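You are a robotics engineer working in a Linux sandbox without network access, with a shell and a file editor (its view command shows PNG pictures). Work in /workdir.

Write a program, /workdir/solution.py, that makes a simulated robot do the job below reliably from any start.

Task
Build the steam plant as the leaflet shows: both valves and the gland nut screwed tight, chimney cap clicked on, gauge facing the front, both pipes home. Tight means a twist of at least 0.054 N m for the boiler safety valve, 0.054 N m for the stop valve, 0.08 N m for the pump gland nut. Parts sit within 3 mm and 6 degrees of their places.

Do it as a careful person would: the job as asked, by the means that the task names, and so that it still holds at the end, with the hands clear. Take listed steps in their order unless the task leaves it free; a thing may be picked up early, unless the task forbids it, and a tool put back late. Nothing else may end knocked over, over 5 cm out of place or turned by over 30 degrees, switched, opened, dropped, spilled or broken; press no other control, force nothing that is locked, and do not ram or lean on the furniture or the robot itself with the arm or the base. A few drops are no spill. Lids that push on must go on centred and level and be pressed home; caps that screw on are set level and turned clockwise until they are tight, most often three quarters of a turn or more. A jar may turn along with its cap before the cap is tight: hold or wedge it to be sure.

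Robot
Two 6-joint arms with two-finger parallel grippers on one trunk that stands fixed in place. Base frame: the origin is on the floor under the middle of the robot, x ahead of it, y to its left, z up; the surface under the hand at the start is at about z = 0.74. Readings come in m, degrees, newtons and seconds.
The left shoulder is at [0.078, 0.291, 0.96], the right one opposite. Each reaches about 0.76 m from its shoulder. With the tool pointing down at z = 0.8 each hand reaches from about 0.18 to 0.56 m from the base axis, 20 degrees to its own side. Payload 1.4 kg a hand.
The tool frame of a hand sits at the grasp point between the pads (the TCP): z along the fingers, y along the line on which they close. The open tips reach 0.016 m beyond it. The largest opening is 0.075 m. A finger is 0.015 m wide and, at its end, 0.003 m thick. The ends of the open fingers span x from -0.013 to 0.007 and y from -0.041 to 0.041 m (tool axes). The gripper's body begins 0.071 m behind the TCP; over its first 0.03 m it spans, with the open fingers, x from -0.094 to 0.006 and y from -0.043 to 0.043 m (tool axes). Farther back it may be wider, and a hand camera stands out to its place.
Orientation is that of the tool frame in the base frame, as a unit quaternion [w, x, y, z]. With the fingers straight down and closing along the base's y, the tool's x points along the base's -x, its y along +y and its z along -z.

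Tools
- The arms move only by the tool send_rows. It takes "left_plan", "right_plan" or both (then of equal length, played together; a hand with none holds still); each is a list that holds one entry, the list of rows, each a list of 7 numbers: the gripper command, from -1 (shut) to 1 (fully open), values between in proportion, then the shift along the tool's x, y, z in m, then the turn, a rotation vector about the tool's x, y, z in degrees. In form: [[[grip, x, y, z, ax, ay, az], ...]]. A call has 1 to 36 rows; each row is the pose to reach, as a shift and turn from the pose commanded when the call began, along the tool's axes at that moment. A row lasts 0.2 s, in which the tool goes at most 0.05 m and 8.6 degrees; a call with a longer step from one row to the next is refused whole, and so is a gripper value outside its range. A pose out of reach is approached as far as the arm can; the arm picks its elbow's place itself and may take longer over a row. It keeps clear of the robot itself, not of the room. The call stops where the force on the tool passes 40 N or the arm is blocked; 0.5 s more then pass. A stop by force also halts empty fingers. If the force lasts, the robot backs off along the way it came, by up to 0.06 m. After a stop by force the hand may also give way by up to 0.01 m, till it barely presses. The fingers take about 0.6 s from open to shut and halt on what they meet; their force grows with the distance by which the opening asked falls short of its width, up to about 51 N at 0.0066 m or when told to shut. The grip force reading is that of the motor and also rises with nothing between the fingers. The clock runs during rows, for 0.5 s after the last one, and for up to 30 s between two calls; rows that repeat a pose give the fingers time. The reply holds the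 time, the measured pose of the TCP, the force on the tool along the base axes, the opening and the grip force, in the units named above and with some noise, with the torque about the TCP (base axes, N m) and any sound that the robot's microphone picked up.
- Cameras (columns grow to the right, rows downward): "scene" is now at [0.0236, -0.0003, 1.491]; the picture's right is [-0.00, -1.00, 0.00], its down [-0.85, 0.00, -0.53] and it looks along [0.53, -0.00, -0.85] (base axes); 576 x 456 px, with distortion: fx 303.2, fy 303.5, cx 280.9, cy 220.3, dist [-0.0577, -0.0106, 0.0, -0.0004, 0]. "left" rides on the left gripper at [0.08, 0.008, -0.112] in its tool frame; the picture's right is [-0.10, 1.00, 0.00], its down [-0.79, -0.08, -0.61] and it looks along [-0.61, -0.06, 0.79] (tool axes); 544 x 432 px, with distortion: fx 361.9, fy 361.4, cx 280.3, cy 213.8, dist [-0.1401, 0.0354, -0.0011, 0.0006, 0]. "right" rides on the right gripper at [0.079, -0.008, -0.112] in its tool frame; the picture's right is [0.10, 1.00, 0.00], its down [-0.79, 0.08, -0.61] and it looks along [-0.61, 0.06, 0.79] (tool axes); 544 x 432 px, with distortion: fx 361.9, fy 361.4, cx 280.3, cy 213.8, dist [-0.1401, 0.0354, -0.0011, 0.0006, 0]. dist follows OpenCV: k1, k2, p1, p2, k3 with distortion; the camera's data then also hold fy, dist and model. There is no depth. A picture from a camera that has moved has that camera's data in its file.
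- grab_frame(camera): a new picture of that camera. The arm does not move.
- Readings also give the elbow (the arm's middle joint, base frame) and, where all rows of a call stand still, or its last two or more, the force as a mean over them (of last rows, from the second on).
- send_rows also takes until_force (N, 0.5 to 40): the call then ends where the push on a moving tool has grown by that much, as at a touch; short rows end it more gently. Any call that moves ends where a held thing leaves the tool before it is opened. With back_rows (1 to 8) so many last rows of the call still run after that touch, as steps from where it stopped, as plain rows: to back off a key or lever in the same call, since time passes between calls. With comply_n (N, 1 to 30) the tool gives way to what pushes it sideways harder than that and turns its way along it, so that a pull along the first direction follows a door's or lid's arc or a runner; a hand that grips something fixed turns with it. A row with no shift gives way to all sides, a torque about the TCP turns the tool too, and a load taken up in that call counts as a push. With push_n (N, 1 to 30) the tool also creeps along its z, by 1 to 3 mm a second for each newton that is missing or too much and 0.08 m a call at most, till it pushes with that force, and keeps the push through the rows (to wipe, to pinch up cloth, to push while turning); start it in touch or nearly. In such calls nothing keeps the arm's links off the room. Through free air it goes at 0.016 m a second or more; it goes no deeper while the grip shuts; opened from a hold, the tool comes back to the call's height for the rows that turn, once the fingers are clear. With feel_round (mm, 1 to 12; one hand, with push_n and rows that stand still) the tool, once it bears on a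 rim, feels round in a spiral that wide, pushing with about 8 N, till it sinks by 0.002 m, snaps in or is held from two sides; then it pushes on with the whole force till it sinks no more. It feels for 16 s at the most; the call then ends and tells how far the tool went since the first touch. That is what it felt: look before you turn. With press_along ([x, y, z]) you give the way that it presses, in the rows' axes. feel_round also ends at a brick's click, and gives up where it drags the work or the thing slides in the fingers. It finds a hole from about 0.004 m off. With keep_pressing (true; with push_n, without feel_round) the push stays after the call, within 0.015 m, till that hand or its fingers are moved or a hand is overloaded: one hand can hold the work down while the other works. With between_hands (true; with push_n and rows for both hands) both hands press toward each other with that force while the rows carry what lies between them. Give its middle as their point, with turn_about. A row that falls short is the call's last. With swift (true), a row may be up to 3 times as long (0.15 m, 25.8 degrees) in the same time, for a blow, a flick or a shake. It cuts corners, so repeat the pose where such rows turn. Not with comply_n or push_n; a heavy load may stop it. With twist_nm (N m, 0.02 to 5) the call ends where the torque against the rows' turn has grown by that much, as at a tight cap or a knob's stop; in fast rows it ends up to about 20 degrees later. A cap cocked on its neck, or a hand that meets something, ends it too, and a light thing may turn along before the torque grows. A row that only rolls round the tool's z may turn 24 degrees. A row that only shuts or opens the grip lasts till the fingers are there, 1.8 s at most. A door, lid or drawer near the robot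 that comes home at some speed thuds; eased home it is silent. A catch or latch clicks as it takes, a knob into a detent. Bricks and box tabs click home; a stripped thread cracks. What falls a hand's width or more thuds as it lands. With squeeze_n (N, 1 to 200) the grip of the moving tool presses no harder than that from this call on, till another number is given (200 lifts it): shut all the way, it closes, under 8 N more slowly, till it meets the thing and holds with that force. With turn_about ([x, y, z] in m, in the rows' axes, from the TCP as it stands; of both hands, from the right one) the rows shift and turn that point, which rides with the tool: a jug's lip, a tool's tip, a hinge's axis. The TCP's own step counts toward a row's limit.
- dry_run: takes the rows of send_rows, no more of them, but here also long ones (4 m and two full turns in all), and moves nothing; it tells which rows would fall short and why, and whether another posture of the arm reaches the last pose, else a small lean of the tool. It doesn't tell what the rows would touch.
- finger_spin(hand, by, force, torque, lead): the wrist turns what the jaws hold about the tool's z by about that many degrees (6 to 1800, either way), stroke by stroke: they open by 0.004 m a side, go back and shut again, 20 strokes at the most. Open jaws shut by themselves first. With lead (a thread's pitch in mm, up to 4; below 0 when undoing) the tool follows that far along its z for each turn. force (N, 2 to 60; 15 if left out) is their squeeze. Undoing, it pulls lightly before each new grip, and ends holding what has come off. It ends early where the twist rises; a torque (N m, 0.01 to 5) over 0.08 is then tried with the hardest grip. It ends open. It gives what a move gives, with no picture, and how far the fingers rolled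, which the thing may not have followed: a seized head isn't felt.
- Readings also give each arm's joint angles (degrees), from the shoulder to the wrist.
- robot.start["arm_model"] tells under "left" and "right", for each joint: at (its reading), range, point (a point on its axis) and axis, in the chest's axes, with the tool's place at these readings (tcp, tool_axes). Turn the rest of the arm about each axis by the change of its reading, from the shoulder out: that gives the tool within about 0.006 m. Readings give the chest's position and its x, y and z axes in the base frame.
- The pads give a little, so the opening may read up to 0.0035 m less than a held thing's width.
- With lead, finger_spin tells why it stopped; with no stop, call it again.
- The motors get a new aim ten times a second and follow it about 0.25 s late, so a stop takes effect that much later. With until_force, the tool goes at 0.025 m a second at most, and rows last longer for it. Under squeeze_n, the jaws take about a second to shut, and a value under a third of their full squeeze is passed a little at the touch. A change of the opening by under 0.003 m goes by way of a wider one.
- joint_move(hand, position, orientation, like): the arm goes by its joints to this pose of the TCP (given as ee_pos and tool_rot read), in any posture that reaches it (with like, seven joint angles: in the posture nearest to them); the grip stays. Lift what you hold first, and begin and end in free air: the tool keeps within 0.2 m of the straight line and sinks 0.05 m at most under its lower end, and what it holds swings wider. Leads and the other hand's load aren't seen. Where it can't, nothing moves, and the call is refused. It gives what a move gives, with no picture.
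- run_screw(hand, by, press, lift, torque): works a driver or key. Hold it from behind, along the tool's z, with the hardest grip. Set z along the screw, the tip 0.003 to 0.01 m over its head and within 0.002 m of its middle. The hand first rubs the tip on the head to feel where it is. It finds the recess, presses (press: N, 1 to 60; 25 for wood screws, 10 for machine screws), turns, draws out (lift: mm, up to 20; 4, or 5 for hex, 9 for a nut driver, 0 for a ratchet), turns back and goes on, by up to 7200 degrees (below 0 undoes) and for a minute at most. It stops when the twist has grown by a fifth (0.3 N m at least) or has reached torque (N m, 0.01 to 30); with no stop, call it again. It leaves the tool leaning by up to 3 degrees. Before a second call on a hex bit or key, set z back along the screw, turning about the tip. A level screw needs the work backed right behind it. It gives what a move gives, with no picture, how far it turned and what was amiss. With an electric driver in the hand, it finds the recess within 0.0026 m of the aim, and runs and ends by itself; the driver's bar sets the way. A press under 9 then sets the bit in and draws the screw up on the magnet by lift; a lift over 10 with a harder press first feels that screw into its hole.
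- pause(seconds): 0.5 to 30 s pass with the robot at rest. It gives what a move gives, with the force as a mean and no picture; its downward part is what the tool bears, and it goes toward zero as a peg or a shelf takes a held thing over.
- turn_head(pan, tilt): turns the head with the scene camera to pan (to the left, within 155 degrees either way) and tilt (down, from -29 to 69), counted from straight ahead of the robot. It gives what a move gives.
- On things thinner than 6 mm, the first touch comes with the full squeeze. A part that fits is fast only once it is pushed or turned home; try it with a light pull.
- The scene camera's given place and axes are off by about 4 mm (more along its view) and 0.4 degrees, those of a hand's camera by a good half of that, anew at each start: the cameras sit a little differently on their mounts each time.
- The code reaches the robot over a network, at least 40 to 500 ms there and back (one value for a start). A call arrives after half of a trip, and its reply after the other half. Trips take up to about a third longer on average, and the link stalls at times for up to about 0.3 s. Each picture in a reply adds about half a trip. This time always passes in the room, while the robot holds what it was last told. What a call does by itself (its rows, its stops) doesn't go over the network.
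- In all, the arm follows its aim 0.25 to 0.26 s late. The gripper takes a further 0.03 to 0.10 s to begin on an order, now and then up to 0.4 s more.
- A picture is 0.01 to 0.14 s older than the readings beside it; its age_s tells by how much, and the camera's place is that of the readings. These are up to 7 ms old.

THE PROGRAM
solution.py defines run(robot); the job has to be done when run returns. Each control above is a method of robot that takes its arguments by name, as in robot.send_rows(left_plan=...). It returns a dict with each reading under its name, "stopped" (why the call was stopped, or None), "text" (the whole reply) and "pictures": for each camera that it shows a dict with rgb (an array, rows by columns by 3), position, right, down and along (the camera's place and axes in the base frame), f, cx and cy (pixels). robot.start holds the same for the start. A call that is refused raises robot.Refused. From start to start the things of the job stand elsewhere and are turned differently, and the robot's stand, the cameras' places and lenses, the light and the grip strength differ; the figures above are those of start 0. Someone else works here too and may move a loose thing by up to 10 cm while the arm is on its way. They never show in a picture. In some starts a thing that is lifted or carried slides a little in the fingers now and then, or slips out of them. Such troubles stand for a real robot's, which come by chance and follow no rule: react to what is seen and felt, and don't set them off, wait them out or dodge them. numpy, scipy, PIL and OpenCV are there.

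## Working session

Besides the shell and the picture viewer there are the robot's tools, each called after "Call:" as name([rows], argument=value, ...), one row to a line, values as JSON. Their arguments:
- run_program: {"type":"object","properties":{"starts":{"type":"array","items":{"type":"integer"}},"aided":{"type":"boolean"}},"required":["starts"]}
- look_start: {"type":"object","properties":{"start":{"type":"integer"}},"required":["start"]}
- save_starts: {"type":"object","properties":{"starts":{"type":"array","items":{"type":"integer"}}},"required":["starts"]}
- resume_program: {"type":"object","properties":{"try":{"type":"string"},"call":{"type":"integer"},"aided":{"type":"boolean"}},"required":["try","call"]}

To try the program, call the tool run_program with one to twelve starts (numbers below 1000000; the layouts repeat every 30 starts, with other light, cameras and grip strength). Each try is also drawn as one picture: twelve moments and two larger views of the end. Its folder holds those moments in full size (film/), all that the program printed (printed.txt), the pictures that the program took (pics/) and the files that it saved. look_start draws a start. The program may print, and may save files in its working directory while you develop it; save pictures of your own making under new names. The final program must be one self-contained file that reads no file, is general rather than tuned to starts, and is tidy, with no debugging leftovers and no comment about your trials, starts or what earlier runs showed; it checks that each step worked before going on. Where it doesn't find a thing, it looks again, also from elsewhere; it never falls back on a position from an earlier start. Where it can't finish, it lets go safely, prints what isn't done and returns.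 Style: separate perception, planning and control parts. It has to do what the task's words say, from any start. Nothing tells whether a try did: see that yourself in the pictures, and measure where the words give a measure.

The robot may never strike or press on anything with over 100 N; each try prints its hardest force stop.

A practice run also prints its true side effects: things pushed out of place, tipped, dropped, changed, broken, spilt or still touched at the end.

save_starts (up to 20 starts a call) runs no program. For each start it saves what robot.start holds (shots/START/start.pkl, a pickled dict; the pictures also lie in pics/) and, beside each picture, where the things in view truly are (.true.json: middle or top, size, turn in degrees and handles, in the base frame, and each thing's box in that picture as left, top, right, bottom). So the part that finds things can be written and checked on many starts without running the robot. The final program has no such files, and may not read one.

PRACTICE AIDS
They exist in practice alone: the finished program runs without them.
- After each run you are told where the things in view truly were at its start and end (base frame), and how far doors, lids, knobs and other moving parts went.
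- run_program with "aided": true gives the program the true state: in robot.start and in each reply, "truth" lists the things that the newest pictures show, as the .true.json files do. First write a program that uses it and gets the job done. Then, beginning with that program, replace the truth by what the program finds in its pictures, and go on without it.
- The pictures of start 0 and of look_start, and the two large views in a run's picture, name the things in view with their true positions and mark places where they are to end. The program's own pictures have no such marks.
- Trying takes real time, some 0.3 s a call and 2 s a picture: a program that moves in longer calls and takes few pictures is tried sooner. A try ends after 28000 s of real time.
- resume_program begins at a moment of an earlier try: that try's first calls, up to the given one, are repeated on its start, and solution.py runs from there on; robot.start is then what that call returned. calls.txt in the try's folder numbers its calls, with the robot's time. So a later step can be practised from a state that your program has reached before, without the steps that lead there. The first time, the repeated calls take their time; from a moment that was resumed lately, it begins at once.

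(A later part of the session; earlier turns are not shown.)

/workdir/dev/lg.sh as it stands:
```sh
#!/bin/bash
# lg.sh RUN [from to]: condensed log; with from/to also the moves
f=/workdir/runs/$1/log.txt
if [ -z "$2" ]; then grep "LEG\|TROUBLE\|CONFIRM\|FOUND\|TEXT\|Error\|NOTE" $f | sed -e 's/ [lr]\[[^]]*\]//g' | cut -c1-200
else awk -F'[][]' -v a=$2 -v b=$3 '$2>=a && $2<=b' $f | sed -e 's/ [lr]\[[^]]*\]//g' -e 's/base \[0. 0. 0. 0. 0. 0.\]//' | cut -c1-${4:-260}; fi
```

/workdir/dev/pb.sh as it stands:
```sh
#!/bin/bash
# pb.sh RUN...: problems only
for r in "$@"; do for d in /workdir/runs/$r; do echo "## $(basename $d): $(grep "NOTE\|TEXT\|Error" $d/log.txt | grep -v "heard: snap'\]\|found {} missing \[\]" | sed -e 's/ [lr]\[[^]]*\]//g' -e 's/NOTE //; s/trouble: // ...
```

Call:
run_program(starts=[9,12,0,3,6,13,15,1,2,10,20,21], aided=true)

```text
start 9: the program ran to its end; ended at 1666 s after 987 calls; force stops 0; side effects: none; picture: runs/026_start9/film.png
truly, at the start (base frame, m): gas burner middle [0.373, -0.049, 0.758], turned -176.0 degrees; firebox middle [0.291, 0.359, 0.775], turned -121.0 degrees; upright boiler middle [0.482, 0.337, 0.799], turned 88.0 degrees; tall chimney middle [0.54, 0.27, 0.786], turned -95.0 degrees; small boiler gauge middle [0.335, 0.135, 0.779], turned -90.0 degrees; feed pump middle [0.379, -0.414, 0.776], turned -129.0 degrees; pump ram middle [0.291, -0.006, 0.755], turned -52.0 degrees; copper feed tank middle [0.419, -0.211, 0.78], turned 3.0 degrees; water strainer middle [0.408, -0.339, 0.762], turned 23.0 degrees; feed tank lid middle [0.266, -0.226, 0.758], turned 49.0 degrees; wide copper pipe middle [0.335, 0.055, 0.782], turned -90.0 degrees; narrow copper pipe middle [0.335, -0.04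, 0.776], turned -90.0 degrees; boiler safety valve middle [0.405, 0.27, 0.767], turned -90.0 degrees; stop valve middle [0.482, 0.251, 0.763], turned 37.0 degrees; copper chimney cap middle [0.335, 0.2, 0.757], turned -90.0 degrees; pump gland nut middle [0.346, -0.121, 0.757], turned 129.0 degrees
truly, at the end (base frame, m): firebox middle [0.47, 0.166, 0.783], turned -91.0 degrees; upright boiler middle [0.469, 0.157, 0.852], turned -91.0 degrees; tall chimney middle [0.54, 0.27, 0.786], turned -95.0 degrees; small boiler gauge middle [0.335, 0.135, 0.779], turned -90.0 degrees; feed pump middle [0.47, 0.06, 0.793], turned -91.0 degrees; pump ram middle [0.289, -0.004, 0.754], turned -53.0 degrees; copper feed tank middle [0.418, -0.211, 0.78], turned 3.0 degrees; water strainer middle [0.408, -0.339, 0.762], turned 23.0 degrees; feed tank lid middle [0.263, -0.226, 0.758], turned 50.0 degrees; wide copper pipe middle [0.335, 0.055, 0.782], turned -90.0 degrees; narrow copper pipe middle [0.335, -0.04, 0.776], turned -90.0 degrees; boiler safety valve middle [0.47, 0.185, 0.909], turned -109.0 degrees; stop valve middle [0.469, 0.146, 0.908], turned 4.0 degrees; copper chimney cap middle [0.335, 0.2, 0.757], turned -90.0 degrees; pump gland nut middle [0.47, 0.06, 0.831], turned 161.0 degrees
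failed [] calls 987 pics 140 sim 1666s real 1988s waiting 1820s cpu 92s

start 12: the program ran to its end; ended at 1367 s after 803 calls; force stops 0; side effects: none; picture: runs/026_start12/film.png
truly, at the start (base frame, m): gas burner middle [0.577, 0.196, 0.758], turned 113.0 degrees; firebox middle [0.406, 0.513, 0.766], turned 104.0 degrees; upright boiler middle [0.477, 0.391, 0.799], turned 115.0 degrees; tall chimney middle [0.548, 0.272, 0.786], turned 19.0 degrees; small boiler gauge middle [0.335, 0.135, 0.779], turned -90.0 degrees; feed pump middle [0.475, -0.235, 0.785], turned -39.0 degrees; pump ram middle [0.28, 0.025, 0.754], turned 145.0 degrees; copper feed tank middle [0.645, -0.252, 0.771], turned 20.0 degrees; water strainer middle [0.459, -0.324, 0.762], turned -83.0 degrees; feed tank lid middle [0.324, -0.298, 0.76], turned -107.0 degrees; wide copper pipe middle [0.335, 0.055, 0.782], turned -90.0 degrees; narrow copper pipe middle [0.335, -0.04, 0.776], turned -90.0 degrees; boiler safety valve middle [0.405, 0.27, 0.767], turned -90.0 degrees; stop valve middle [0.47, 0.27, 0.763], turned -90.0 degrees; copper chimney cap middle [0.333, 0.212, 0.757], turned 39.0 degrees; pump gland nut middle [0.33, -0.125, 0.757], turned -90.0 degrees
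truly, at the end (base frame, m): firebox middle [0.47, 0.167, 0.783], turned 89.0 degrees; upright boiler middle [0.469, 0.158, 0.852], turned -91.0 degrees; tall chimney middle [0.548, 0.273, 0.786], turned 19.0 degrees; small boiler gauge middle [0.335, 0.136, 0.779], turned -90.0 degrees; feed pump middle [0.47, 0.061, 0.793], turned -91.0 degrees; pump ram middle [0.279, 0.025, 0.754], turned 145.0 degrees; copper feed tank middle [0.645, -0.252, 0.771], turned 20.0 degrees; water strainer middle [0.459, -0.324, 0.762], turned -83.0 degrees; feed tank lid middle [0.323, -0.302, 0.759], turned -104.0 degrees; wide copper pipe middle [0.335, 0.056, 0.782], turned -90.0 degrees; narrow copper pipe middle [0.335, -0.039, 0.776], turned -90.0 degrees; boiler safety valve middle [0.47, 0.186, 0.909], turned -93.0 degrees; stop valve middle [0.469, 0.147, 0.908], turned -104.0 degrees; copper chimney cap middle [0.333, 0.213, 0.757], turned 39.0 degrees; pump gland nut middle [0.47, 0.061, 0.831], turned -42.0 degrees
failed [] calls 803 pics 87 sim 1367s real 1590s waiting 1485s cpu 48s

start 0: the program ran to its end; ended at 1343 s after 801 calls; force stops 0; side effects: none; picture: runs/026_start0/film.png
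truly, at the start (base frame, m): gas burner middle [0.38, 0.395, 0.754], turned 16.0 degrees; firebox middle [0.475, 0.369, 0.775], turned -29.0 degrees; upright boiler middle [0.601, 0.37, 0.799], turned -64.0 degrees; tall chimney middle [0.576, 0.239, 0.786], turned -175.0 degrees; small boiler gauge middle [0.385, 0.085, 0.779], turned -90.0 degrees; feed pump middle [0.562, -0.228, 0.785], turned 144.0 degrees; pump ram middle [0.664, 0.023, 0.783], turned 2.0 degrees; copper feed tank middle [0.589, -0.338, 0.78], turned 82.0 degrees; water strainer middle [0.306, 0.066, 0.762], turned -92.0 degrees; feed tank lid middle [0.503, -0.418, 0.753], turned -87.0 degrees; wide copper pipe middle [0.385, 0.005, 0.782], turned -90.0 degrees; narrow copper pipe middle [0.385, -0.09, 0.776], turned -90.0 degrees; boiler safety valve middle [0.455, 0.22, 0.767], turned -90.0 degrees; stop valve middle [0.534, 0.24, 0.763], turned 108.0 degrees; copper chimney cap middle [0.385, 0.15, 0.757], turned -90.0 degrees; pump gland nut middle [0.38, -0.175, 0.757], turned -90.0 degrees
truly, at the end (base frame, m): firebox middle [0.519, 0.115, 0.783], turned -91.0 degrees; upright boiler middle [0.519, 0.106, 0.852], turned -90.0 degrees; tall chimney middle [0.519, 0.115, 0.927], turned 166.0 degrees; small boiler gauge middle [0.482, 0.115, 0.897], turned -89.0 degrees; feed pump middle [0.52, 0.009, 0.793], turned -90.0 degrees; pump ram middle [0.519, 0.009, 0.83], turned -23.0 degrees; copper feed tank middle [0.519, -0.071, 0.788], turned -90.0 degrees; feed tank lid middle [0.52, -0.078, 0.821], turned -39.0 degrees; wide copper pipe middle [0.52, 0.053, 0.84], turned -90.0 degrees; narrow copper pipe middle [0.52, -0.028, 0.834], turned -90.0 degrees; boiler safety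 valve middle [0.52, 0.134, 0.909], turned -100.0 degrees; stop valve middle [0.519, 0.095, 0.908], turned 95.0 degrees; copper chimney cap middle [0.519, 0.115, 0.964], turned -79.0 degrees; pump gland nut middle [0.52, 0.009, 0.831], turned -34.0 degrees
failed [] calls 801 pics 162 sim 1342s real 1579s waiting 1402s cpu 88s

start 3: the program ran to its end; ended at 1400 s after 890 calls; force stops 0; side effects: none; picture: runs/026_start3/film.png
truly, at the start (base frame, m): gas burner middle [0.312, 0.079, 0.749], turned -162.0 degrees; firebox middle [0.602, 0.362, 0.766], turned 81.0 degrees; upright boiler middle [0.619, 0.254, 0.799], turned 160.0 degrees; tall chimney middle [0.59, 0.17, 0.786], turned -95.0 degrees; small boiler gauge middle [0.403, 0.071, 0.756], turned -68.0 degrees; feed pump middle [0.499, -0.213, 0.785], turned 9.0 degrees; pump ram middle [0.453, -0.276, 0.758], turned -157.0 degrees; copper feed tank middle [0.654, -0.344, 0.777], turned -130.0 degrees; water strainer middle [0.452, -0.37, 0.771], turned 115.0 degrees; feed tank lid middle [0.533, -0.369, 0.762], turned 142.0 degrees; wide copper pipe middle [0.385, -0.045, 0.782], turned -90.0 degrees; narrow copper pipe middle [0.385, -0.14, 0.776], turned -90.0 degrees; boiler safety valve middle [0.463, 0.19, 0.764], turned 172.0 degrees; stop valve middle [0.52, 0.17, 0.763], turned -90.0 degrees; copper chimney cap middle [0.382, 0.102, 0.757], turned -90.0 degrees; pump gland nut middle [0.38, -0.225, 0.757], turned -90.0 degrees
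truly, at the end (base frame, m): firebox middle [0.52, 0.065, 0.783], turned 89.0 degrees; upright boiler middle [0.519, 0.056, 0.852], turned -91.0 degrees; tall chimney middle [0.519, 0.065, 0.927], turned -111.0 degrees; small boiler gauge middle [0.482, 0.065, 0.897], turned -89.0 degrees; feed pump middle [0.519, -0.041, 0.793], turned 89.0 degrees; pump ram middle [0.519, -0.041, 0.83], turned 82.0 degrees; copper feed tank middle [0.52, -0.121, 0.788], turned -91.0 degrees; feed tank lid middle [0.52, -0.128, 0.821], turned -151.0 degrees; wide copper pipe middle [0.519, 0.003, 0.84], turned -90.0 degrees; narrow copper pipe middle [0.52, -0.078, 0.834], turned -87.0 degrees; boiler safety valve middle [0.52, 0.084, 0.909], turned 105.0 degrees; stop valve middle [0.519, 0.045, 0.908], turned -91.0 degrees; copper chimney cap middle [0.519, 0.065, 0.964], turned -85.0 degrees; pump gland nut middle [0.519, -0.041, 0.831], turned -79.0 degrees
failed [] calls 890 pics 188 sim 1400s real 1676s waiting 1498s cpu 111s

start 6: the program ran to its end; ended at 2218 s after 1410 calls; force stops 0; side effects: none; picture: runs/026_start6/film.png
truly, at the start (base frame, m): gas burner middle [0.307, -0.096, 0.749], turned -79.0 degrees; firebox middle [0.431, 0.449, 0.766], turned 56.0 degrees; upright boiler middle [0.498, 0.283, 0.799], turned -82.0 degrees; tall chimney middle [0.59, 0.22, 0.786], turned -95.0 degrees; small boiler gauge middle [0.385, 0.085, 0.779], turned -90.0 degrees; feed pump middle [0.653, 0.013, 0.782], turned 104.0 degrees; copper feed tank middle [0.477, -0.2, 0.78], turned 2.0 degrees; water strainer middle [0.497, -0.308, 0.771], turned -107.0 degrees; feed tank lid middle [0.645, -0.124, 0.76], turned -68.0 degrees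; wide copper pipe middle [0.385, 0.005, 0.782], turned -90.0 degrees; narrow copper pipe middle [0.385, -0.09, 0.776], turned -90.0 degrees; boiler safety valve middle [0.455, 0.22, 0.767], turned -90.0 degrees; stop valve middle [0.52, 0.22, 0.763], turned -90.0 degrees; copper chimney cap middle [0.385, 0.139, 0.757], turned -179.0 degrees; pump gland nut middle [0.361, -0.182, 0.757], turned -31.0 degrees; steam plant board middle [0.485, 0.02, 0.757], turned -90.0 degrees
truly, at the end (base frame, m): firebox middle [0.52, 0.115, 0.783], turned 90.0 degrees; upright boiler middle [0.52, 0.106, 0.852], turned -90.0 degrees; tall chimney middle [0.52, 0.115, 0.927], turned -97.0 degrees; small boiler gauge middle [0.483, 0.115, 0.897], turned -89.0 degrees; feed pump middle [0.52, 0.009, 0.793], turned 89.0 degrees; pump ram middle [0.52, 0.009, 0.83], turned 140.0 degrees; copper feed tank middle [0.517, -0.059, 0.793], turned -91.0 degrees; water strainer middle [0.517, -0.066, 0.789], turned -96.0 degrees; feed tank lid middle [0.65, -0.124, 0.758], turned -67.0 degrees; wide copper pipe middle [0.52, 0.054, 0.84], turned -90.0 degrees; narrow copper pipe middle [0.519, -0.031, 0.833], turned -94.0 degrees; boiler safety valve middle [0.52, 0.135, 0.909], turned -101.0 degrees; stop valve middle [0.52, 0.096, 0.908], turned -102.0 degrees; copper chimney cap middle [0.52, 0.115, 0.964], turned -146.0 degrees; pump gland nut middle [0.52, 0.009, 0.831], turned -12.0 degrees
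failed ['strainer', 'lid', 'narrow pipe'] calls 1410 pics 392 sim 2218s real 2725s waiting 2417s cpu 214s

start 13: the program ran to its end; ended at 1469 s after 921 calls; force stops 0; side effects: none; picture: runs/026_start13/film.png
truly, at the start (base frame, m): gas burner middle [0.514, 0.361, 0.758], turned 115.0 degrees; firebox middle [0.651, 0.241, 0.772], turned 3.0 degrees; upright boiler middle [0.39, 0.457, 0.794], turned 55.0 degrees; tall chimney middle [0.572, 0.252, 0.786], turned -38.0 degrees; small boiler gauge middle [0.385, 0.135, 0.779], turned -90.0 degrees; feed pump middle [0.633, 0.147, 0.785], turned -84.0 degrees; pump ram middle [0.631, -0.195, 0.754], turned 86.0 degrees; copper feed tank middle [0.562, -0.273, 0.78], turned -18.0 degrees; water strainer middle [0.55, -0.185, 0.771], turned 142.0 degrees; feed tank lid middle [0.422, -0.274, 0.762], turned 102.0 degrees; wide copper pipe middle [0.385, 0.055, 0.782], turned -90.0 degrees; narrow copper pipe middle [0.385, -0.04, 0.776], turned -90.0 degrees; boiler safety valve middle [0.455, 0.27, 0.767], turned -90.0 degrees; stop valve middle [0.52, 0.27, 0.763], turned -90.0 degrees; copper chimney cap middle [0.385, 0.2, 0.757], turned -90.0 degrees; pump gland nut middle [0.38, -0.125, 0.757], turned -90.0 degrees
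truly, at the end (base frame, m): firebox middle [0.52, 0.165, 0.783], turned 89.0 degrees; upright boiler middle [0.519, 0.157, 0.852], turned -91.0 degrees; tall chimney middle [0.519, 0.165, 0.927], turned -30.0 degrees; small boiler gauge middle [0.483, 0.166, 0.897], turned -90.0 degrees; feed pump middle [0.52, 0.059, 0.793], turned -90.0 degrees; pump ram middle [0.52, 0.059, 0.83], turned 162.0 degrees; copper feed tank middle [0.52, -0.02, 0.788], turned -90.0 degrees; feed tank lid middle [0.52, -0.027, 0.821], turned 134.0 degrees; wide copper pipe middle [0.52, 0.103, 0.84], turned -90.0 degrees; narrow copper pipe middle [0.519, 0.022, 0.834], turned -90.0 degrees; boiler safety valve middle [0.52, 0.185, 0.909], turned -94.0 degrees; stop valve middle [0.52, 0.146, 0.908], turned -84.0 degrees; copper chimney cap middle [0.519, 0.165, 0.964], turned -86.0 degrees; pump gland nut middle [0.52, 0.059, 0.831], turned -33.0 degrees
failed [] calls 921 pics 199 sim 1469s real 1776s waiting 1563s cpu 119s

start 15: the program ran to its end; ended at 1296 s after 794 calls; force stops 0; side effects: none; picture: runs/026_start15/film.png
truly, at the start (base frame, m): gas burner middle [0.561, 0.142, 0.758], turned 30.0 degrees; firebox middle [0.314, 0.23, 0.775], turned 60.0 degrees; upright boiler middle [0.459, 0.312, 0.799], turned 26.0 degrees; tall chimney middle [0.54, 0.22, 0.786], turned -95.0 degrees; small boiler gauge middle [0.357, 0.042, 0.756], turned 16.0 degrees; feed pump middle [0.502, -0.182, 0.785], turned -61.0 degrees; pump ram middle [0.603, -0.066, 0.783], turned -149.0 degrees; copper feed tank middle [0.578, -0.279, 0.78], turned -178.0 degrees; water strainer middle [0.427, -0.316, 0.771], turned 177.0 degrees; feed tank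 lid middle [0.272, -0.335, 0.759], turned -48.0 degrees; wide copper pipe middle [0.335, 0.005, 0.782], turned -90.0 degrees; narrow copper pipe middle [0.335, -0.09, 0.776], turned -90.0 degrees; boiler safety valve middle [0.405, 0.22, 0.767], turned -90.0 degrees; stop valve middle [0.46, 0.21, 0.763], turned -14.0 degrees; copper chimney cap middle [0.331, 0.13, 0.757], turned -98.0 degrees; pump gland nut middle [0.345, -0.194, 0.757], turned -128.0 degrees
truly, at the end (base frame, m): firebox middle [0.47, 0.115, 0.783], turned 90.0 degrees; upright boiler middle [0.47, 0.106, 0.852], turned -90.0 degrees; tall chimney middle [0.47, 0.115, 0.927], turned -155.0 degrees; small boiler gauge middle [0.433, 0.115, 0.897], turned -89.0 degrees; feed pump middle [0.47, 0.009, 0.793], turned -91.0 degrees; pump ram middle [0.47, 0.009, 0.83], turned -138.0 degrees; copper feed tank middle [0.47, -0.07, 0.788], turned -90.0 degrees; feed tank lid middle [0.47, -0.077, 0.821], turned 116.0 degrees; wide copper pipe middle [0.47, 0.053, 0.84], turned -91.0 degrees; narrow copper pipe middle [0.469, -0.028, 0.834], turned -90.0 degrees; boiler safety valve middle [0.47, 0.134, 0.909], turned -91.0 degrees; stop valve middle [0.47, 0.095, 0.908], turned -21.0 degrees; copper chimney cap middle [0.47, 0.115, 0.964], turned -83.0 degrees; pump gland nut middle [0.47, 0.009, 0.831], turned -102.0 degrees
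failed [] calls 794 pics 178 sim 1296s real 1575s waiting 1391s cpu 97s

start 1: the program ran to its end; ended at 3126 s after 1729 calls; force stops 0; side effects: none; picture: runs/026_start1/film.png
truly, at the start (base frame, m): gas burner middle [0.612, 0.358, 0.749], turned -67.0 degrees; firebox middle [0.415, 0.308, 0.775], turned 87.0 degrees; upright boiler middle [0.62, 0.248, 0.799], turned 12.0 degrees; tall chimney middle [0.64, 0.17, 0.786], turned -95.0 degrees; small boiler gauge middle [0.448, 0.019, 0.776], turned 155.0 degrees; feed pump middle [0.786, -0.255, 0.776], turned -35.0 degrees; pump ram middle [0.486, -0.263, 0.758], turned 92.0 degrees; copper feed tank middle [0.569, -0.349, 0.78], turned -1.0 degrees; water strainer middle [0.358, -0.299, 0.749], turned 91.0 degrees; feed tank lid middle [0.479, -0.42, 0.753], turned 23.0 degrees; wide copper pipe middle [0.435, -0.045, 0.782], turned -90.0 degrees; narrow copper pipe middle [0.435, -0.14, 0.776], turned -90.0 degrees; boiler safety valve middle [0.527, 0.145, 0.757], turned 44.0 degrees; stop valve middle [0.57, 0.17, 0.763], turned -90.0 degrees; copper chimney cap middle [0.449, 0.085, 0.757], turned -134.0 degrees; pump gland nut middle [0.43, -0.225, 0.757], turned -90.0 degrees
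truly, at the end (base frame, m): firebox middle [0.57, 0.065, 0.783], turned 90.0 degrees; upright boiler middle [0.569, 0.057, 0.852], turned -91.0 degrees; tall chimney middle [0.698, 0.142, 0.756], turned -54.0 degrees; small boiler gauge middle [0.532, 0.066, 0.897], turned -89.0 degrees; feed pump middle [0.57, -0.041, 0.793], turned -90.0 degrees; pump ram middle [0.57, -0.041, 0.83], turned -170.0 degrees; copper feed tank middle [0.57, -0.12, 0.788], turned -90.0 degrees; water strainer middle [0.403, -0.309, 0.771], turned 55.0 degrees; feed tank lid middle [0.479, -0.42, 0.753], turned 23.0 degrees; wide copper pipe middle [0.569, 0.003, 0.84], turned -88.0 degrees; narrow copper pipe middle [0.57, -0.078, 0.834], turned -90.0 degrees; boiler safety valve middle [0.57, 0.085, 0.909], turned 130.0 degrees; stop valve middle [0.569, 0.046, 0.908], turned -94.0 degrees; copper chimney cap middle [0.666, 0.124, 0.762], turned -59.0 degrees; pump gland nut middle [0.57, -0.041, 0.831], turned -67.0 degrees
failed ['cap', 'strainer', 'lid'] calls 1729 pics 387 sim 3126s real 3821s waiting 3566s cpu 179s

start 2: the program ran to its end; ended at 1882 s after 1096 calls; force stops 0; side effects: none; picture: runs/026_start2/film.png
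truly, at the start (base frame, m): gas burner middle [0.313, -0.035, 0.749], turned 10.0 degrees; firebox middle [0.377, 0.346, 0.775], turned -163.0 degrees; upright boiler middle [0.559, 0.506, 0.775], turned 172.0 degrees; tall chimney middle [0.605, 0.282, 0.786], turned 46.0 degrees; small boiler gauge middle [0.385, 0.135, 0.779], turned -90.0 degrees; feed pump middle [0.565, -0.117, 0.785], turned -64.0 degrees; pump ram middle [0.488, -0.251, 0.758], turned -7.0 degrees; copper feed tank middle [0.601, -0.253, 0.78], turned -45.0 degrees; water strainer middle [0.309, -0.136, 0.762], turned -9.0 degrees; feed tank lid middle [0.425, -0.285, 0.762], turned -42.0 degrees; wide copper pipe middle [0.385, 0.055, 0.782], turned -90.0 degrees; narrow copper pipe middle [0.385, -0.04, 0.776], turned -90.0 degrees; boiler safety valve middle [0.466, 0.302, 0.757], turned -13.0 degrees; stop valve middle [0.52, 0.27, 0.763], turned -90.0 degrees; copper chimney cap middle [0.372, 0.201, 0.757], turned -169.0 degrees; pump gland nut middle [0.386, -0.136, 0.757], turned -76.0 degrees
truly, at the end (base frame, m): gas burner middle [0.52, 0.165, 0.766], turned 14.0 degrees; firebox middle [0.52, 0.164, 0.783], turned -90.0 degrees; upright boiler middle [0.581, 0.236, 0.774], turned 47.0 degrees; tall chimney middle [0.469, 0.296, 0.761], turned -5.0 degrees; small boiler gauge middle [0.409, 0.255, 0.756], turned 113.0 degrees; feed pump middle [0.52, 0.058, 0.793], turned -91.0 degrees; pump ram middle [0.52, 0.059, 0.83], turned 115.0 degrees; copper feed tank middle [0.52, -0.021, 0.788], turned -91.0 degrees; feed tank lid middle [0.52, -0.028, 0.821], turned -20.0 degrees; wide copper pipe middle [0.552, 0.091, 0.762], turned -46.0 degrees; narrow copper pipe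 middle [0.52, 0.021, 0.834], turned -88.0 degrees; boiler safety valve middle [0.523, 0.255, 0.788], turned -96.0 degrees; stop valve middle [0.543, 0.275, 0.761], turned 47.0 degrees; copper chimney cap middle [0.462, 0.332, 0.763], turned 111.0 degrees; pump gland nut middle [0.52, 0.058, 0.831], turned -30.0 degrees
failed ['wide pipe'] calls 1096 pics 269 sim 1882s real 2169s waiting 1870s cpu 189s

start 10: the program ran to its end; ended at 1587 s after 921 calls; force stops 0; side effects: none; picture: runs/026_start10/film.png
truly, at the start (base frame, m): gas burner middle [0.367, 0.407, 0.753], turned 67.0 degrees; firebox middle [0.611, 0.609, 0.766], turned 0.0 degrees; upright boiler middle [0.715, 0.459, 0.796], turned 136.0 degrees; tall chimney middle [0.626, 0.376, 0.786], turned 61.0 degrees; small boiler gauge middle [0.435, 0.235, 0.779], turned -90.0 degrees; feed pump middle [0.51, -0.124, 0.785], turned 71.0 degrees; pump ram middle [0.361, 0.072, 0.783], turned 58.0 degrees; copper feed tank middle [0.666, -0.066, 0.78], turned -64.0 degrees; water strainer middle [0.615, -0.217, 0.762], turned 16.0 degrees; feed tank lid middle [0.422, -0.123, 0.762], turned 7.0 degrees; wide copper pipe middle [0.435, 0.155, 0.782], turned -90.0 degrees; narrow copper pipe middle [0.435, 0.06, 0.776], turned -90.0 degrees; boiler safety valve middle [0.505, 0.37, 0.767], turned -90.0 degrees; stop valve middle [0.57, 0.37, 0.763], turned -90.0 degrees; copper chimney cap middle [0.435, 0.3, 0.757], turned -90.0 degrees; pump gland nut middle [0.46, -0.007, 0.757], turned 99.0 degrees
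truly, at the end (base frame, m): firebox middle [0.57, 0.265, 0.783], turned -90.0 degrees; upright boiler middle [0.57, 0.256, 0.852], turned -90.0 degrees; tall chimney middle [0.57, 0.265, 0.927], turned 56.0 degrees; small boiler gauge middle [0.533, 0.265, 0.897], turned -89.0 degrees; feed pump middle [0.569, 0.159, 0.793], turned 90.0 degrees; pump ram middle [0.569, 0.159, 0.83], turned 72.0 degrees; copper feed tank middle [0.569, 0.079, 0.788], turned -90.0 degrees; feed tank lid middle [0.569, 0.072, 0.821], turned -6.0 degrees; wide copper pipe middle [0.57, 0.203, 0.84], turned -90.0 degrees; narrow copper pipe middle [0.569, 0.122, 0.834], turned -90.0 degrees; boiler safety valve middle [0.57, 0.284, 0.909], turned -86.0 degrees; stop valve middle [0.57, 0.245, 0.908], turned -86.0 degrees; copper chimney cap middle [0.57, 0.265, 0.964], turned -91.0 degrees; pump gland nut middle [0.569, 0.159, 0.831], turned 168.0 degrees
failed [] calls 921 pics 183 sim 1587s real 1811s waiting 1601s cpu 119s

start 20: the program ran to its end; ended at 2705 s after 1414 calls; force stops 0; side effects: none; picture: runs/026_start20/film.png
truly, at the start (base frame, m): gas burner middle [0.421, 0.157, 0.754], turned 7.0 degrees; firebox middle [0.451, 0.361, 0.771], turned -1.0 degrees; upright boiler middle [0.677, 0.304, 0.799], turned 172.0 degrees; tall chimney middle [0.69, 0.17, 0.786], turned -95.0 degrees; small boiler gauge middle [0.503, 0.047, 0.776], turned 116.0 degrees; feed pump middle [0.41, -0.065, 0.781], turned -173.0 degrees; pump ram middle [0.555, -0.292, 0.758], turned -43.0 degrees; copper feed tank middle [0.677, -0.406, 0.777], turned 75.0 degrees; water strainer middle [0.444, -0.006, 0.771], turned 14.0 degrees; feed tank lid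 middle [0.521, -0.398, 0.76], turned -152.0 degrees; wide copper pipe middle [0.485, -0.045, 0.782], turned -90.0 degrees; narrow copper pipe middle [0.485, -0.14, 0.776], turned -90.0 degrees; boiler safety valve middle [0.555, 0.17, 0.767], turned -90.0 degrees; stop valve middle [0.606, 0.18, 0.763], turned -6.0 degrees; copper chimney cap middle [0.485, 0.1, 0.757], turned -90.0 degrees; pump gland nut middle [0.48, -0.225, 0.757], turned -90.0 degrees
truly, at the end (base frame, m): firebox middle [0.621, 0.065, 0.783], turned -91.0 degrees; upright boiler middle [0.62, 0.056, 0.852], turned -91.0 degrees; small boiler gauge middle [0.584, 0.066, 0.897], turned -75.0 degrees; feed pump middle [0.62, -0.041, 0.793], turned 89.0 degrees; pump ram middle [0.62, -0.04, 0.83], turned 119.0 degrees; copper feed tank middle [0.62, -0.121, 0.788], turned -90.0 degrees; feed tank lid middle [0.62, -0.129, 0.821], turned -71.0 degrees; wide copper pipe middle [0.62, 0.003, 0.84], turned -88.0 degrees; narrow copper pipe middle [0.643, -0.072, 0.769], turned 154.0 degrees; boiler safety valve middle [0.621, 0.085, 0.909], turned -80.0 degrees; stop valve middle [0.62, 0.046, 0.908], turned -24.0 degrees; copper chimney cap middle [0.772, 0.04, 0.754], turned -117.0 degrees; pump gland nut middle [0.62, -0.041, 0.831], turned -62.0 degrees
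failed ['cap', 'narrow pipe'] calls 1414 pics 293 sim 2705s real 3220s waiting 2930s cpu 191s

start 21: the program ran to its end; ended at 2093 s after 1151 calls; force stops 0; side effects: none; picture: runs/026_start21/film.png
truly, at the start (base frame, m): gas burner middle [0.533, 0.404, 0.758], turned 162.0 degrees; firebox middle [0.517, 0.497, 0.772], turned 30.0 degrees; upright boiler middle [0.654, 0.551, 0.775], turned -12.0 degrees; tall chimney middle [0.59, 0.32, 0.786], turned -95.0 degrees; small boiler gauge middle [0.385, 0.185, 0.779], turned -90.0 degrees; feed pump middle [0.45, -0.086, 0.785], turned -127.0 degrees; pump ram middle [0.455, -0.186, 0.758], turned -61.0 degrees; copper feed tank middle [0.589, -0.221, 0.78], turned 42.0 degrees; water strainer middle [0.308, 0.003, 0.749], turned -91.0 degrees; feed tank lid middle [0.328, -0.227, 0.761], turned 128.0 degrees; wide copper pipe middle [0.385, 0.105, 0.782], turned -90.0 degrees; narrow copper pipe middle [0.385, 0.01, 0.776], turned -90.0 degrees; boiler safety valve middle [0.455, 0.32, 0.767], turned -90.0 degrees; stop valve middle [0.538, 0.331, 0.763], turned -176.0 degrees; copper chimney cap middle [0.399, 0.268, 0.757], turned 87.0 degrees; pump gland nut middle [0.38, -0.075, 0.757], turned -90.0 degrees
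truly, at the end (base frame, m): firebox middle [0.52, 0.215, 0.783], turned -90.0 degrees; upright boiler middle [0.52, 0.206, 0.852], turned -89.0 degrees; tall chimney middle [0.52, 0.215, 0.927], turned -107.0 degrees; small boiler gauge middle [0.483, 0.215, 0.897], turned -89.0 degrees; feed pump middle [0.519, 0.109, 0.793], turned -90.0 degrees; pump ram middle [0.519, 0.109, 0.83], turned 176.0 degrees; copper feed tank middle [0.519, 0.03, 0.788], turned -90.0 degrees; feed tank lid middle [0.519, 0.023, 0.821], turned -159.0 degrees; wide copper pipe middle [0.519, 0.153, 0.84], turned -92.0 degrees; narrow copper pipe middle [0.519, 0.072, 0.834], turned -91.0 degrees; boiler safety valve middle [0.52, 0.234, 0.909], turned -39.0 degrees; stop valve middle [0.52, 0.195, 0.908], turned -162.0 degrees; copper chimney cap middle [0.52, 0.215, 0.964], turned 98.0 degrees; pump gland nut middle [0.519, 0.109, 0.831], turned -36.0 degrees
failed [] calls 1151 pics 281 sim 2093s real 2473s waiting 2198s cpu 183s
```

```bash
cd /workdir; for r in 9 12; do echo "## $r"; grep "stroke\|LEG.*\(valve\|nut\).*final\|squeeze\|pause\|TEXT" runs/026_start$r/log.txt | sed -e 's/ [lr]\[[^]]*\]//g' | tr -d '[]' | awk '/LEG/{printf "\n%s: ",$0; next} /squeeze/{printf "\n  SQ%s: ",$NF; next} /TEXT/{printf " <%s> ",$0; next} /pause/{printf "(%s/%s) ",$5,$NF; next} {printf "%s:%s/%s ", $3,$9, $NF}' ; echo; done
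```

```text
## 9
 <49 TEXT 'stopped in row 8 (left hand): the held thing left the tool; the commanded pose is now the measured one' > 
191 === LEG safety valve left final pick 9@-5 put 10@-16 width 16 : 96:0.03/-0.2 192:0.01/-0.21 192:0.04/-0.25 192:0.05/-0.53 192:0.06/-0.44 192:0.04/-0.08 37:0.16/-0.87 37:0.15/-1.17 37:0.11/-0.86 37:0.09/-1.15 37:0.12/-1.09 37:0.14/-0.92 
  SQ10: 37:0.08/-0.75 37:0.08/-1.13 37:0.18/-0.98 (0.11/-0.77) (0.13/-0.78) 
  SQ14: 37:0.11/-0.91 37:0.14/-0.94 37:0.18/-1.02 (0.12/-1.02) (0.07/-0.92) 
  SQ20: 37:0.15/-0.93 37:0.19/-0.94 37:0.13/-0.89 (0.13/-0.88) (0.17/-0.78) 
  SQ30: 37:0.17/-1.19 37:0.12/-1.02 37:0.14/-1.45 (0.14/-1.45) (0.17/-1.45) 
  SQ40: 37:0.19/-1.59 37:0.22/-1.28 37:0.2/-1.49 (0.17/-1.39) (0.18/-1.39) 
  SQ51: 37:0.29/-1.63 37:0.26/-1.92 37:0.42/-2.23 (0.26/-2.03) (0.21/-1.82) 
402 === LEG stop valve left final pick 30@-13 put 30@-46 width 16 : 64:0.03/-0.52 160:0.05/-0.55 160:0.04/-0.36 160:0.01/-0.54 160:0.02/-0.28 160:0.02/-0.39 160:0.02/-0.25 56:0.14/-1.06 37:0.09/-0.7 37:0.15/-0.94 37:0.13/-0.76 37:0.14/-0.54 37:0.12/-0.85 
  SQ10: 37:0.1/-0.53 37:0.11/-0.41 37:0.11/-0.64 (0.04/-0.64) (0.06/-0.64) 
  SQ14: 37:0.15/-0.68 37:0.06/-0.71 37:0.13/-0.85 (0.06/-0.85) (0.06/-0.85) 
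  SQ20: 37:0.17/-0.62 37:0.14/-0.89 37:0.14/-0.65 (0.06/-0.54) (0.07/-0.54) 
  SQ30: 37:0.2/-1.12 37:0.17/-1.53 37:0.19/-1.07 (0.13/-1.07) (0.09/-1.07) 
  SQ40: 37:0.18/-1.86 37:0.27/-1.61 37:0.21/-1.78 (0.22/-1.78) (0.18/-1.67) 
  SQ51: 37:0.4/-1.75 37:0.23/-1.89 37:0.34/-2.03 (0.19/-1.83) (0.09/-1.53)  <615 TEXT 'stopped in row 9 (right hand): the held thing left the tool; the commanded pose is now the measured one' > 
719 === LEG gland nut left final pick 10@-49 put 10@-15 width 23 : 96:0.06/-0.58 168:0.01/-0.58 168:0.05/-0.73 168:0.05/-0.39 168:0.05/-0.5 168:0.04/-0.76 144:0.15/-1.32 24:0.14/-1.37 24:0.16/-0.88 24:0.14/-1.09 24:0.15/-1.08 24:0.2/-1.04 24:0.13/-1.18 24:0.12/-0.87 24:0.16/-0.92 
  SQ10: 24:0.13/-1.23 24:0.08/-1.07 24:0.09/-0.65 (0.05/-0.65) (0.12/-0.65) 
  SQ14: 24:0.13/-1.03 24:0.14/-0.83 24:0.1/-1.06 (0.08/-1.06) (0.06/-0.96) 
  SQ20: 24:0.21/-1.11 24:0.11/-0.98 24:0.17/-1.43 (0.12/-1.42) (0.09/-1.42) 
  SQ30: 24:0.21/-1.29 24:0.25/-1.52 24:0.26/-1.62 (0.19/-1.63) (0.17/-1.63) 
  SQ40: 24:0.25/-1.95 24:0.26/-1.73 24:0.24/-2.18 (0.23/-2.08) (0.19/-2.08) 
  SQ51: 24:0.32/-2.57 24:0.36/-2.53 24:0.47/-3.33 (0.43/-3.23) (0.39/-3.13) 
## 12

122 === LEG safety valve left final pick 10@-15 put 10@-16 width 16 : 96:0.03/-0.4 192:0.04/-0.45 192:0.02/-0.31 192:0.01/-0.3 192:0.05/-0.47 192:0.04/-0.18 37:0.08/-0.84 37:0.12/-0.99 37:0.12/-0.71 37:0.17/-0.74 37:0.11/-0.8 37:0.12/-0.69 
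  SQ10: 37:0.08/-0.9 37:0.12/-0.85 37:0.1/-0.62 (0.09/-0.62) (0.01/-0.42) 
  SQ14: 37:0.06/-0.9 37:0.11/-0.61 37:0.09/-0.74 (0.05/-0.44) (0.04/-0.44) 
  SQ20: 37:0.1/-1. 37:0.14/-0.92 37:0.09/-0.87 (0.1/-0.66) (0.06/-0.56) 
  SQ30: 37:0.19/-1.11 37:0.15/-1.15 37:0.2/-1.52 (0.11/-1.12) (0.09/-1.02) 
  SQ40: 37:0.22/-1.73 37:0.25/-1.63 37:0.14/-1.26 (0.14/-1.16) (0.1/-1.06) 
  SQ51: 37:0.49/-2.74 37:0.38/-2.79 37:0.43/-2.52 (0.31/-2.01) (0.21/-1.62) 
328 === LEG stop valve left final pick 10@-2 put 10@-18 width 16 : 96:0.05/-0.47 192:0.01/-0.35 192:0.03/-0.4 192:0.05/-0.07 192:0.02/-0.08 192:0.04/-0.32 37:0.09/-1.02 37:0.09/-1.34 37:0.1/-1.03 37:0.14/-0.83 37:0.1/-0.87 37:0.13/-0.79 
  SQ10: 37:0.16/-1.09 37:0.1/-0.93 37:0.09/-0.89 (0.06/-0.78) (0.02/-0.68) 
  SQ14: 37:0.11/-0.74 37:0.09/-0.75 37:0.1/-1.02 (0.07/-1.02) (0.02/-0.92) 
  SQ20: 37:0.18/-1.16 37:0.14/-0.95 37:0.09/-1.02 (0.13/-1.01) (0.12/-0.92) 
  SQ30: 37:0.25/-2.02 37:0.3/-1.67 37:0.33/-1.83 (0.21/-1.52) (0.19/-1.42) 
  SQ40: 37:0.32/-2.19 37:0.28/-2.04 37:0.36/-1.86 (0.23/-1.66) (0.18/-1.46) 
  SQ51: 37:0.49/-3.18 37:0.45/-2.48 37:0.56/-3.21 (0.39/-2.91) (0.36/-2.61) 
556 === LEG gland nut left final pick 10@-67 put 10@-16 width 23 : 96:0.03/-0.47 168:0.05/-0.26 168:0.02/-0.49 168:0.05/-0.33 168:0.04/-0.21 168:0.05/-0.3 144:0.18/-1.14 24:0.09/-0.65 24:0.06/-0.95 24:0.09/-0.96 24:0.14/-0.96 24:0.11/-1.19 24:0.1/-1.07 24:0.1/-1.05 24:0.12/-1.15 
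  SQ10: 24:0.1/-0.8 24:0.09/-0.9 24:0.1/-0.88 (0.07/-0.88) (0.05/-0.88) 
  SQ14: 24:0.06/-0.81 24:0.16/-1.1 24:0.11/-0.87 (0.15/-0.87) (0.1/-0.87) 
  SQ20: 24:0.13/-1.31 24:0.16/-1. 24:0.1/-0.89 (0.14/-0.89) (0.12/-0.79) 
  SQ30: 24:0.21/-1.33 24:0.19/-1.39 24:0.23/-1.93 (0.22/-1.83) (0.21/-1.73) 
  SQ40: 24:0.38/-2.27 24:0.28/-1.99 24:0.25/-1.73 (0.22/-1.72) (0.22/-1.72) 
  SQ51: 24:0.5/-2.84 24:0.51/-3.22 24:0.65/-3.96 (0.51/-3.76) (0.5/-3.46) 
```

```bash
cd /workdir; W=1000 bash dev/pb.sh '026_start*' | grep -v "start9\|start12" | cut -c1-1050
```

```text
## 026_start0: ; [427] tank has shifted in jaws; [801] failed []
## 026_start1: ; [446] left arm does not reach; [611] TEXT ['heard: pop']; [618] cap does not go in; [634] TEXT ['stops so far: 1', 'stopped in row 12 (left hand): arm was blocked; commanded pose is now measured; [635] TEXT ['stops so far: 1'] x5; [639] left arm fell short: stopped in row 12 (left hand): arm was blocked; commanded pose is now measured one; [640] TEXT ['stops so far: 1'] x11; [655] TEXT ['heard: pop', 'stops so far: 2', 'stopped in row 17 (right hand): arm was blocked; commanded pose ; [656] TEXT ['stops so far: 2']; [657] TEXT ['heard: snap', 'stops so far: 2']; [658] TEXT ['stops so far: 2'] x3; [660] right arm fell short: stopped in row 17 (right hand): arm was blocked; commanded pose is now measured on; [661] TEXT ['stops so far: 2'] x16; [683] TEXT ['stops so far: 3', 'stopped in row 12 (left hand): arm was blocked; commanded pose is now measured; [684] TEXT ['stops so far: 3'] x5; [688] left arm fell short: stopped in row 12 (left hand): arm was blocked; commanded pose is now me
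## 026_start10: ; [83] firebox has shifted in jaws; [112] TEXT ['stopped in row 9 (left hand): held thing left tool; commanded pose is now measured one']; [119] boiler has left jaws; [812] TEXT ['left hand out of reach, approached as far as arm can: row 4 (row 4: arm would meet other arm; sho; [921] failed []
## 026_start13: ; [778] wide pipe is not seen in hand x2; [921] failed []
## 026_start15: ; [538] strainer does not go in; [777] TEXT ['left forearm leant on something, up to 7 N']; [794] failed []
## 026_start2: ; [69] firebox is not where it was; [825] wide pipe is not seen in hand; [828] TEXT ['heard: thud, thud']; [920] wide pipe does not go in; [924] wide pipe has shifted in jaws; [947] wide pipe is not on its seat; [950] wide pipe is not where it was; [996] wide pipe is nowhere to be seen x3; [1096] failed ['wide pipe']
## 026_start20: ; [562] TEXT ['heard: snap', 'stops so far: 1', 'stopped in row 10 (left hand): arm was blocked; commanded pose ; [563] TEXT ['stops so far: 1'] x2; [564] left arm fell short: stopped in row 10 (left hand): arm was blocked; commanded pose is now measured one; [565] TEXT ['stops so far: 1'] x27; [606] TEXT ['stops so far: 2', 'stopped in row 18 (left hand): arm was blocked; commanded pose is now measured; [607] TEXT ['stops so far: 2'] x2; [608] left arm fell short: stopped in row 18 (left hand): arm was blocked; commanded pose is now measured one; [609] TEXT ['stops so far: 2'] x9; [624] TEXT ['stops so far: 3', 'stopped in row 16 (left hand): arm was blocked; commanded pose is now measured; [625] TEXT ['stops so far: 3'] x2; [626] left arm fell short: stopped in row 16 (left hand): arm was blocked; commanded pose is now measured one; [627] TEXT ['stops so far: 3'] x8; [637] TEXT ['stops so far: 4', 'stopped in row 10 (left hand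): arm was blocked; commanded pose is now measured; [638] 
## 026_start21: ; [151] boiler is not on its seat; [194] left arm does not reach; [583] jaws missed strainer; [919] ram does not go in; [923] ram has shifted in jaws; [923] there is no way to take ram to its seat; [927] ram has shifted in jaws; [1018] ram does not go in; [1151] failed []
## 026_start3: ; [743] TEXT ['stopped in row 9 (right hand): held thing left tool; commanded pose is now measured one']; [750] ram has left jaws; [890] failed []
## 026_start6: ; [544] strainer is not on its seat; [594] strainer is nowhere to be seen x3; [838] right arm does not reach; [960] narrow pipe does not go in x3; [1122] narrow pipe is not on its seat x10; [1410] failed ['strainer', 'lid', 'narrow pipe']
```

```bash
cd /workdir; sed -i "s/extra=\[l for l in r\['text'\].split('\\\\n') if not l.startswith(('t:',/extra=[l for l in r['text'].split('\\\\n') if not l.startswith(('stops so far','t:',/" dev/harness.py; grep -c "stops so far" dev/harness.py; sed -i "/TEXT \['stops so far: [0-9]*'\]/d" runs/026*/log.txt; bash dev/lg.sh 026_start1 575 636 210 | sed -e 's/ TRUE.*//' | cut -c1-210
```

```text
1
[575] 8 l gap 26.6 F[-2. 1. -1.] off[-2. 1.7 11.3] rot[0.5 0.9 0.] 
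[576] 2 l gap 26.6 F[3. -1. 0.] off[-2.1 0.7 11.3] rot[0.3 0.5 0.2] 
[577] 2 l gap 26.6 F[-2. 2. 1.] off[-2.4 0.9 10.5] rot[0.2 0. 0.1] 
[578] 2 l gap 26.6 F[-4. 2. -0.] off[-1.8 1.6 9.8] rot[0.1 -0.4 0.2] 
[579] 3 l gap 26.6 F[-2. 1. -1.] off[-2.8 1.7 3.8] rot[0.4 0.4 0.1] 
[580] 20 l gap 26.6 F[-2. 1. -0.] off[-2.4 2. -0.1] rot[0.4 0.8 0.4] 
[581] 10 l gap 26.6 F[1. -0. 12.] off[-4.3 1.1 -4.6] rot[0.6 1.1 -0.2] 
[583] measure cap q 0.61 in hand [-0.2 -0. 0.] [-0.1 1.4 0.2] base [0.1 0.3 0.1 -0.8 -1.1 0.] [0.19, 0.92] l gap 26.6 F[1. -0. 12.] off[-6. -0.1 -5.5] rot[2.6 1.3 -0.3]
[584] 8 l gap 26.6 F[-2. 0. -3.] off[-2.2 1.7 11.2] rot[0.6 0.7 0.1] 
[585] 2 l gap 26.6 F[3. -1. 2.] off[-0.4 -0.5 12.5] rot[0.1 -0.3 0.1] 
[586] 2 l gap 26.6 F[2. -1. 2.] off[0.9 0.1 12.3] rot[-0.1 -0.7 0.2] 
[587] 2 l gap 26.6 F[2. -1. 2.] off[2.4 -0.8 12.] rot[-0.2 -1.1 0.1] 
[588] 3 l gap 26.6 F[1. -0. 2.] off[2.3 -0.1 11.4] rot[-0.4 -1. 0.1] 
[589] 20 l gap 26.6 F[-4. 2. 1.] off[1.8 -1.4 10.3] rot[-0.3 -0.9 0.3] 
[591] measure cap q 0.72 in hand [-0.6 -0.1 0.8] [0. 0. 0.1] base [0.7 1.2 0.7 -0.9 0.3 0.] [0.51, 0.17] l gap 26.6 F[-4. 2. 1.] off[2.6 -1.5 11.] rot[-0.7 -2. 0.5]
[592] 20 l gap 26.6 F[1. -0. 4.] off[0.8 0.4 11.3] rot[-0.3 -0.9 0.1] 
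[594] measure cap q 0.70 in hand [-0. -0. -0.] [-0. 0.3 0.1] base [1.1 0.7 0.4 -0.2 0.4 0.] [0.72, 0.72] l gap 26.6 F[1. -0. 4.] off[-0.7 0.9 10.5] rot[-0.5 -0.6 0.]
[595] 3 l gap 26.6 F[-3. 1. -2.] off[-0.2 -1.1 14.3] rot[-0.1 -0.1 0.1] 
[596] 2 l gap 26.6 F[1. -0. 2.] off[1.7 -1. 11.9] rot[-0.2 -0.5 -0.1] 
[597] 2 l gap 26.6 F[1. 0. -0.] off[0.8 -1.3 11.8] rot[-0.2 -0.6 -0.2] 
[598] 2 l gap 26.6 F[1. -0. 0.] off[1.5 0.5 11.5] rot[-0.3 -0.7 0.] 
[599] 3 l gap 26.6 F[-2. 1. 1.] off[1.5 -0.9 11.] rot[-0.3 -0.7 -0.1] 
[600] 20 l gap 26.6 F[-1. 0. 3.] off[0.7 -0. 10.6] rot[-0.3 -0.5 0.1] 
[602] measure cap q 0.71 in hand [0. 0. -0.1] [-0. 0.3 -0.1] base [0.2 0.4 0.1 -0.5 0.5 0.] [0.7, 0.69] l gap 26.6 F[-1. 0. 3.] off[-0.6 0.7 10.3] rot[-0.6 -0.8 0.2]
[603] 20 l gap 26.6 F[2. -1. 4.] off[2.9 -2.1 10.5] rot[-0.2 -0.9 0.4] 
[605] measure cap q 0.71 in hand [0. 0. -0.1] [0. 0.2 -0.1] base [-1.5 -1.5 -0. 1.4 -0.4 -0.] [0.47, 0.12] l gap 26.6 F[2. -1. 4.] off[6.5 -3.4 10.] rot[0.4 0.6 0.4]
[606] 4 l gap 26.6 F[6. -2. 1.] off[-1.1 0. 13.2] rot[0. 0.1 -0.] 
[607] 2 l gap 26.6 F[4. -1. 0.] off[-1.9 -0.2 10.5] rot[-0. 0.2 -0.1] 
[608] 2 l gap 26.6 F[1. 0. -1.] off[-1. 1.7 5.8] rot[0.2 0.1 0.1] 
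[609] 2 l gap 26.6 F[-2. 0. -2.] off[-0.7 -0.3 10.5] rot[0. -0.1 -0.1] 
[610] 3 l gap 26.6 F[2. -1. 1.] off[-1.7 0.9 4.2] rot[0.2 0.4 0.] 
[611] TEXT ['heard: pop'] 
[611] 20 l gap 26.6 F[-0. -0. 0.] off[-2.1 0.6 -1.8] rot[0.4 0.8 0.2] 
[612] TEXT ['heard: snap'] 
[612] 10 l gap 26.6 F[3. -1. 12.] off[-3.7 0.5 -6.3] rot[0.6 1.2 -0.2] 
[614] measure cap q 0.64 in hand [-0.1 -0. 0.2] [0. 0.2 0.] base [-0.3 -0.6 -1.5 0.3 -0.1 0.] [0.21, 0.91] l gap 26.6 F[3. -1. 12.] off[-4.9 1.3 -5.6] rot[0.9 1.9 -0.3]
[614] TROUBLE the cap does not go in
[614] END calls 614 pics 120 sim 1041s real 1307s waiting 1164s cpu 68s 
[615] 6 l gap 26.6 F[-1. 1. 0.] off[-2.7 0.1 -0.4] rot[0.7 0.9 -0.1] 
[616] 1 l gap 39.6 F[-1. 1. -1.] tcp-part[-2.7 -1.2 -1.1] 
[617] 3 l gap 39.6 F[1. -1. 0.] tcp-part[-21.9 8.3 22.6] 
[618] 3 l gap 39.6 F[3. -2. 2.] tcp-part[-57.7 25.9 67.5] 
[618] NOTE trouble: the cap does not go in 
[618] === LEG cap left final pick 40@2 put 40@-0 width 28 
[619] 20 r gap 74.7 F[0. 0. -3.] 
[620] 6 l gap 39.6 F[0. -0. 1.] tcp-part[-58.5 -2. 69.6] 
[621] sight cap q 0.74 moved [-1.5 -0.3 0.7]
[622] 3 l gap 39.6 F[-6. 3. -3.] tcp-part[-18.7 -0.8 23.4] 
[623] sight cap q 0.71 moved [0.6 0. -0.5]
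[624] 2 l gap 39.6 F[-1. 2. 0.] tcp-part[-13.7 0.6 14.9] 
[625] 2 l gap 39.6 F[-2. 0. -0.] tcp-part[-5.5 0.3 5.4] 
[626] 2 l gap 39.6 F[-4. 3. -2.] tcp-part[-1.9 0.4 -1.5] 
[627] 2 l gap 39.6 F[-5. 3. -2.] tcp-part[1.3 -0.9 -0.8] 
[628] 2 l gap 39.6 F[-2. 0. -1.] tcp-part[-0.6 0.2 -0.1] 
[629] 1 l gap 26.6 F[-1. 1. -1.] tcp-part[0.2 1.2 1.3] 
[630] 22 r gap 74.7 F[1. 1. 1.] 
[632] measure cap q 0.73 in hand [0. 0.4 0.1] [0.3 -2.2 -1.] base [0.1 -0.3 0.3 -0. -0.6 -0.] [0.98, 0.95] l gap 26.6 F[-0. -0. 0.] off[0.2 -0. -0.4] rot[0. -0.4 0.7]
[633] 10 l gap 26.6 F[-0. -1. 11.] off[-3. -1.5 -5.6] rot[0.4 1.1 -0.3] 
[634] TEXT ['stops so far: 1', 'stopped in row 12 (left hand): the arm was blocked; the commanded pose is now the measured one'] 
[635] TROUBLE in send the left arm fell short: stopped in row 12 (left hand): the arm was blocked; the commanded pose is now the measured one 
[635] TROUBLE the left arm fell short: stopped in row 12 (left hand): the arm was blocked; the commanded pose is now the measured one
[635] END calls 635 pics 124 sim 1079s real 1353s waiting 1208s cpu 69s 
[636] 2 l gap 26.6 F[-1. 1. -0.] off[0.1 -0.6 -0.6] rot[0.2 -0.2 -0.] 
```

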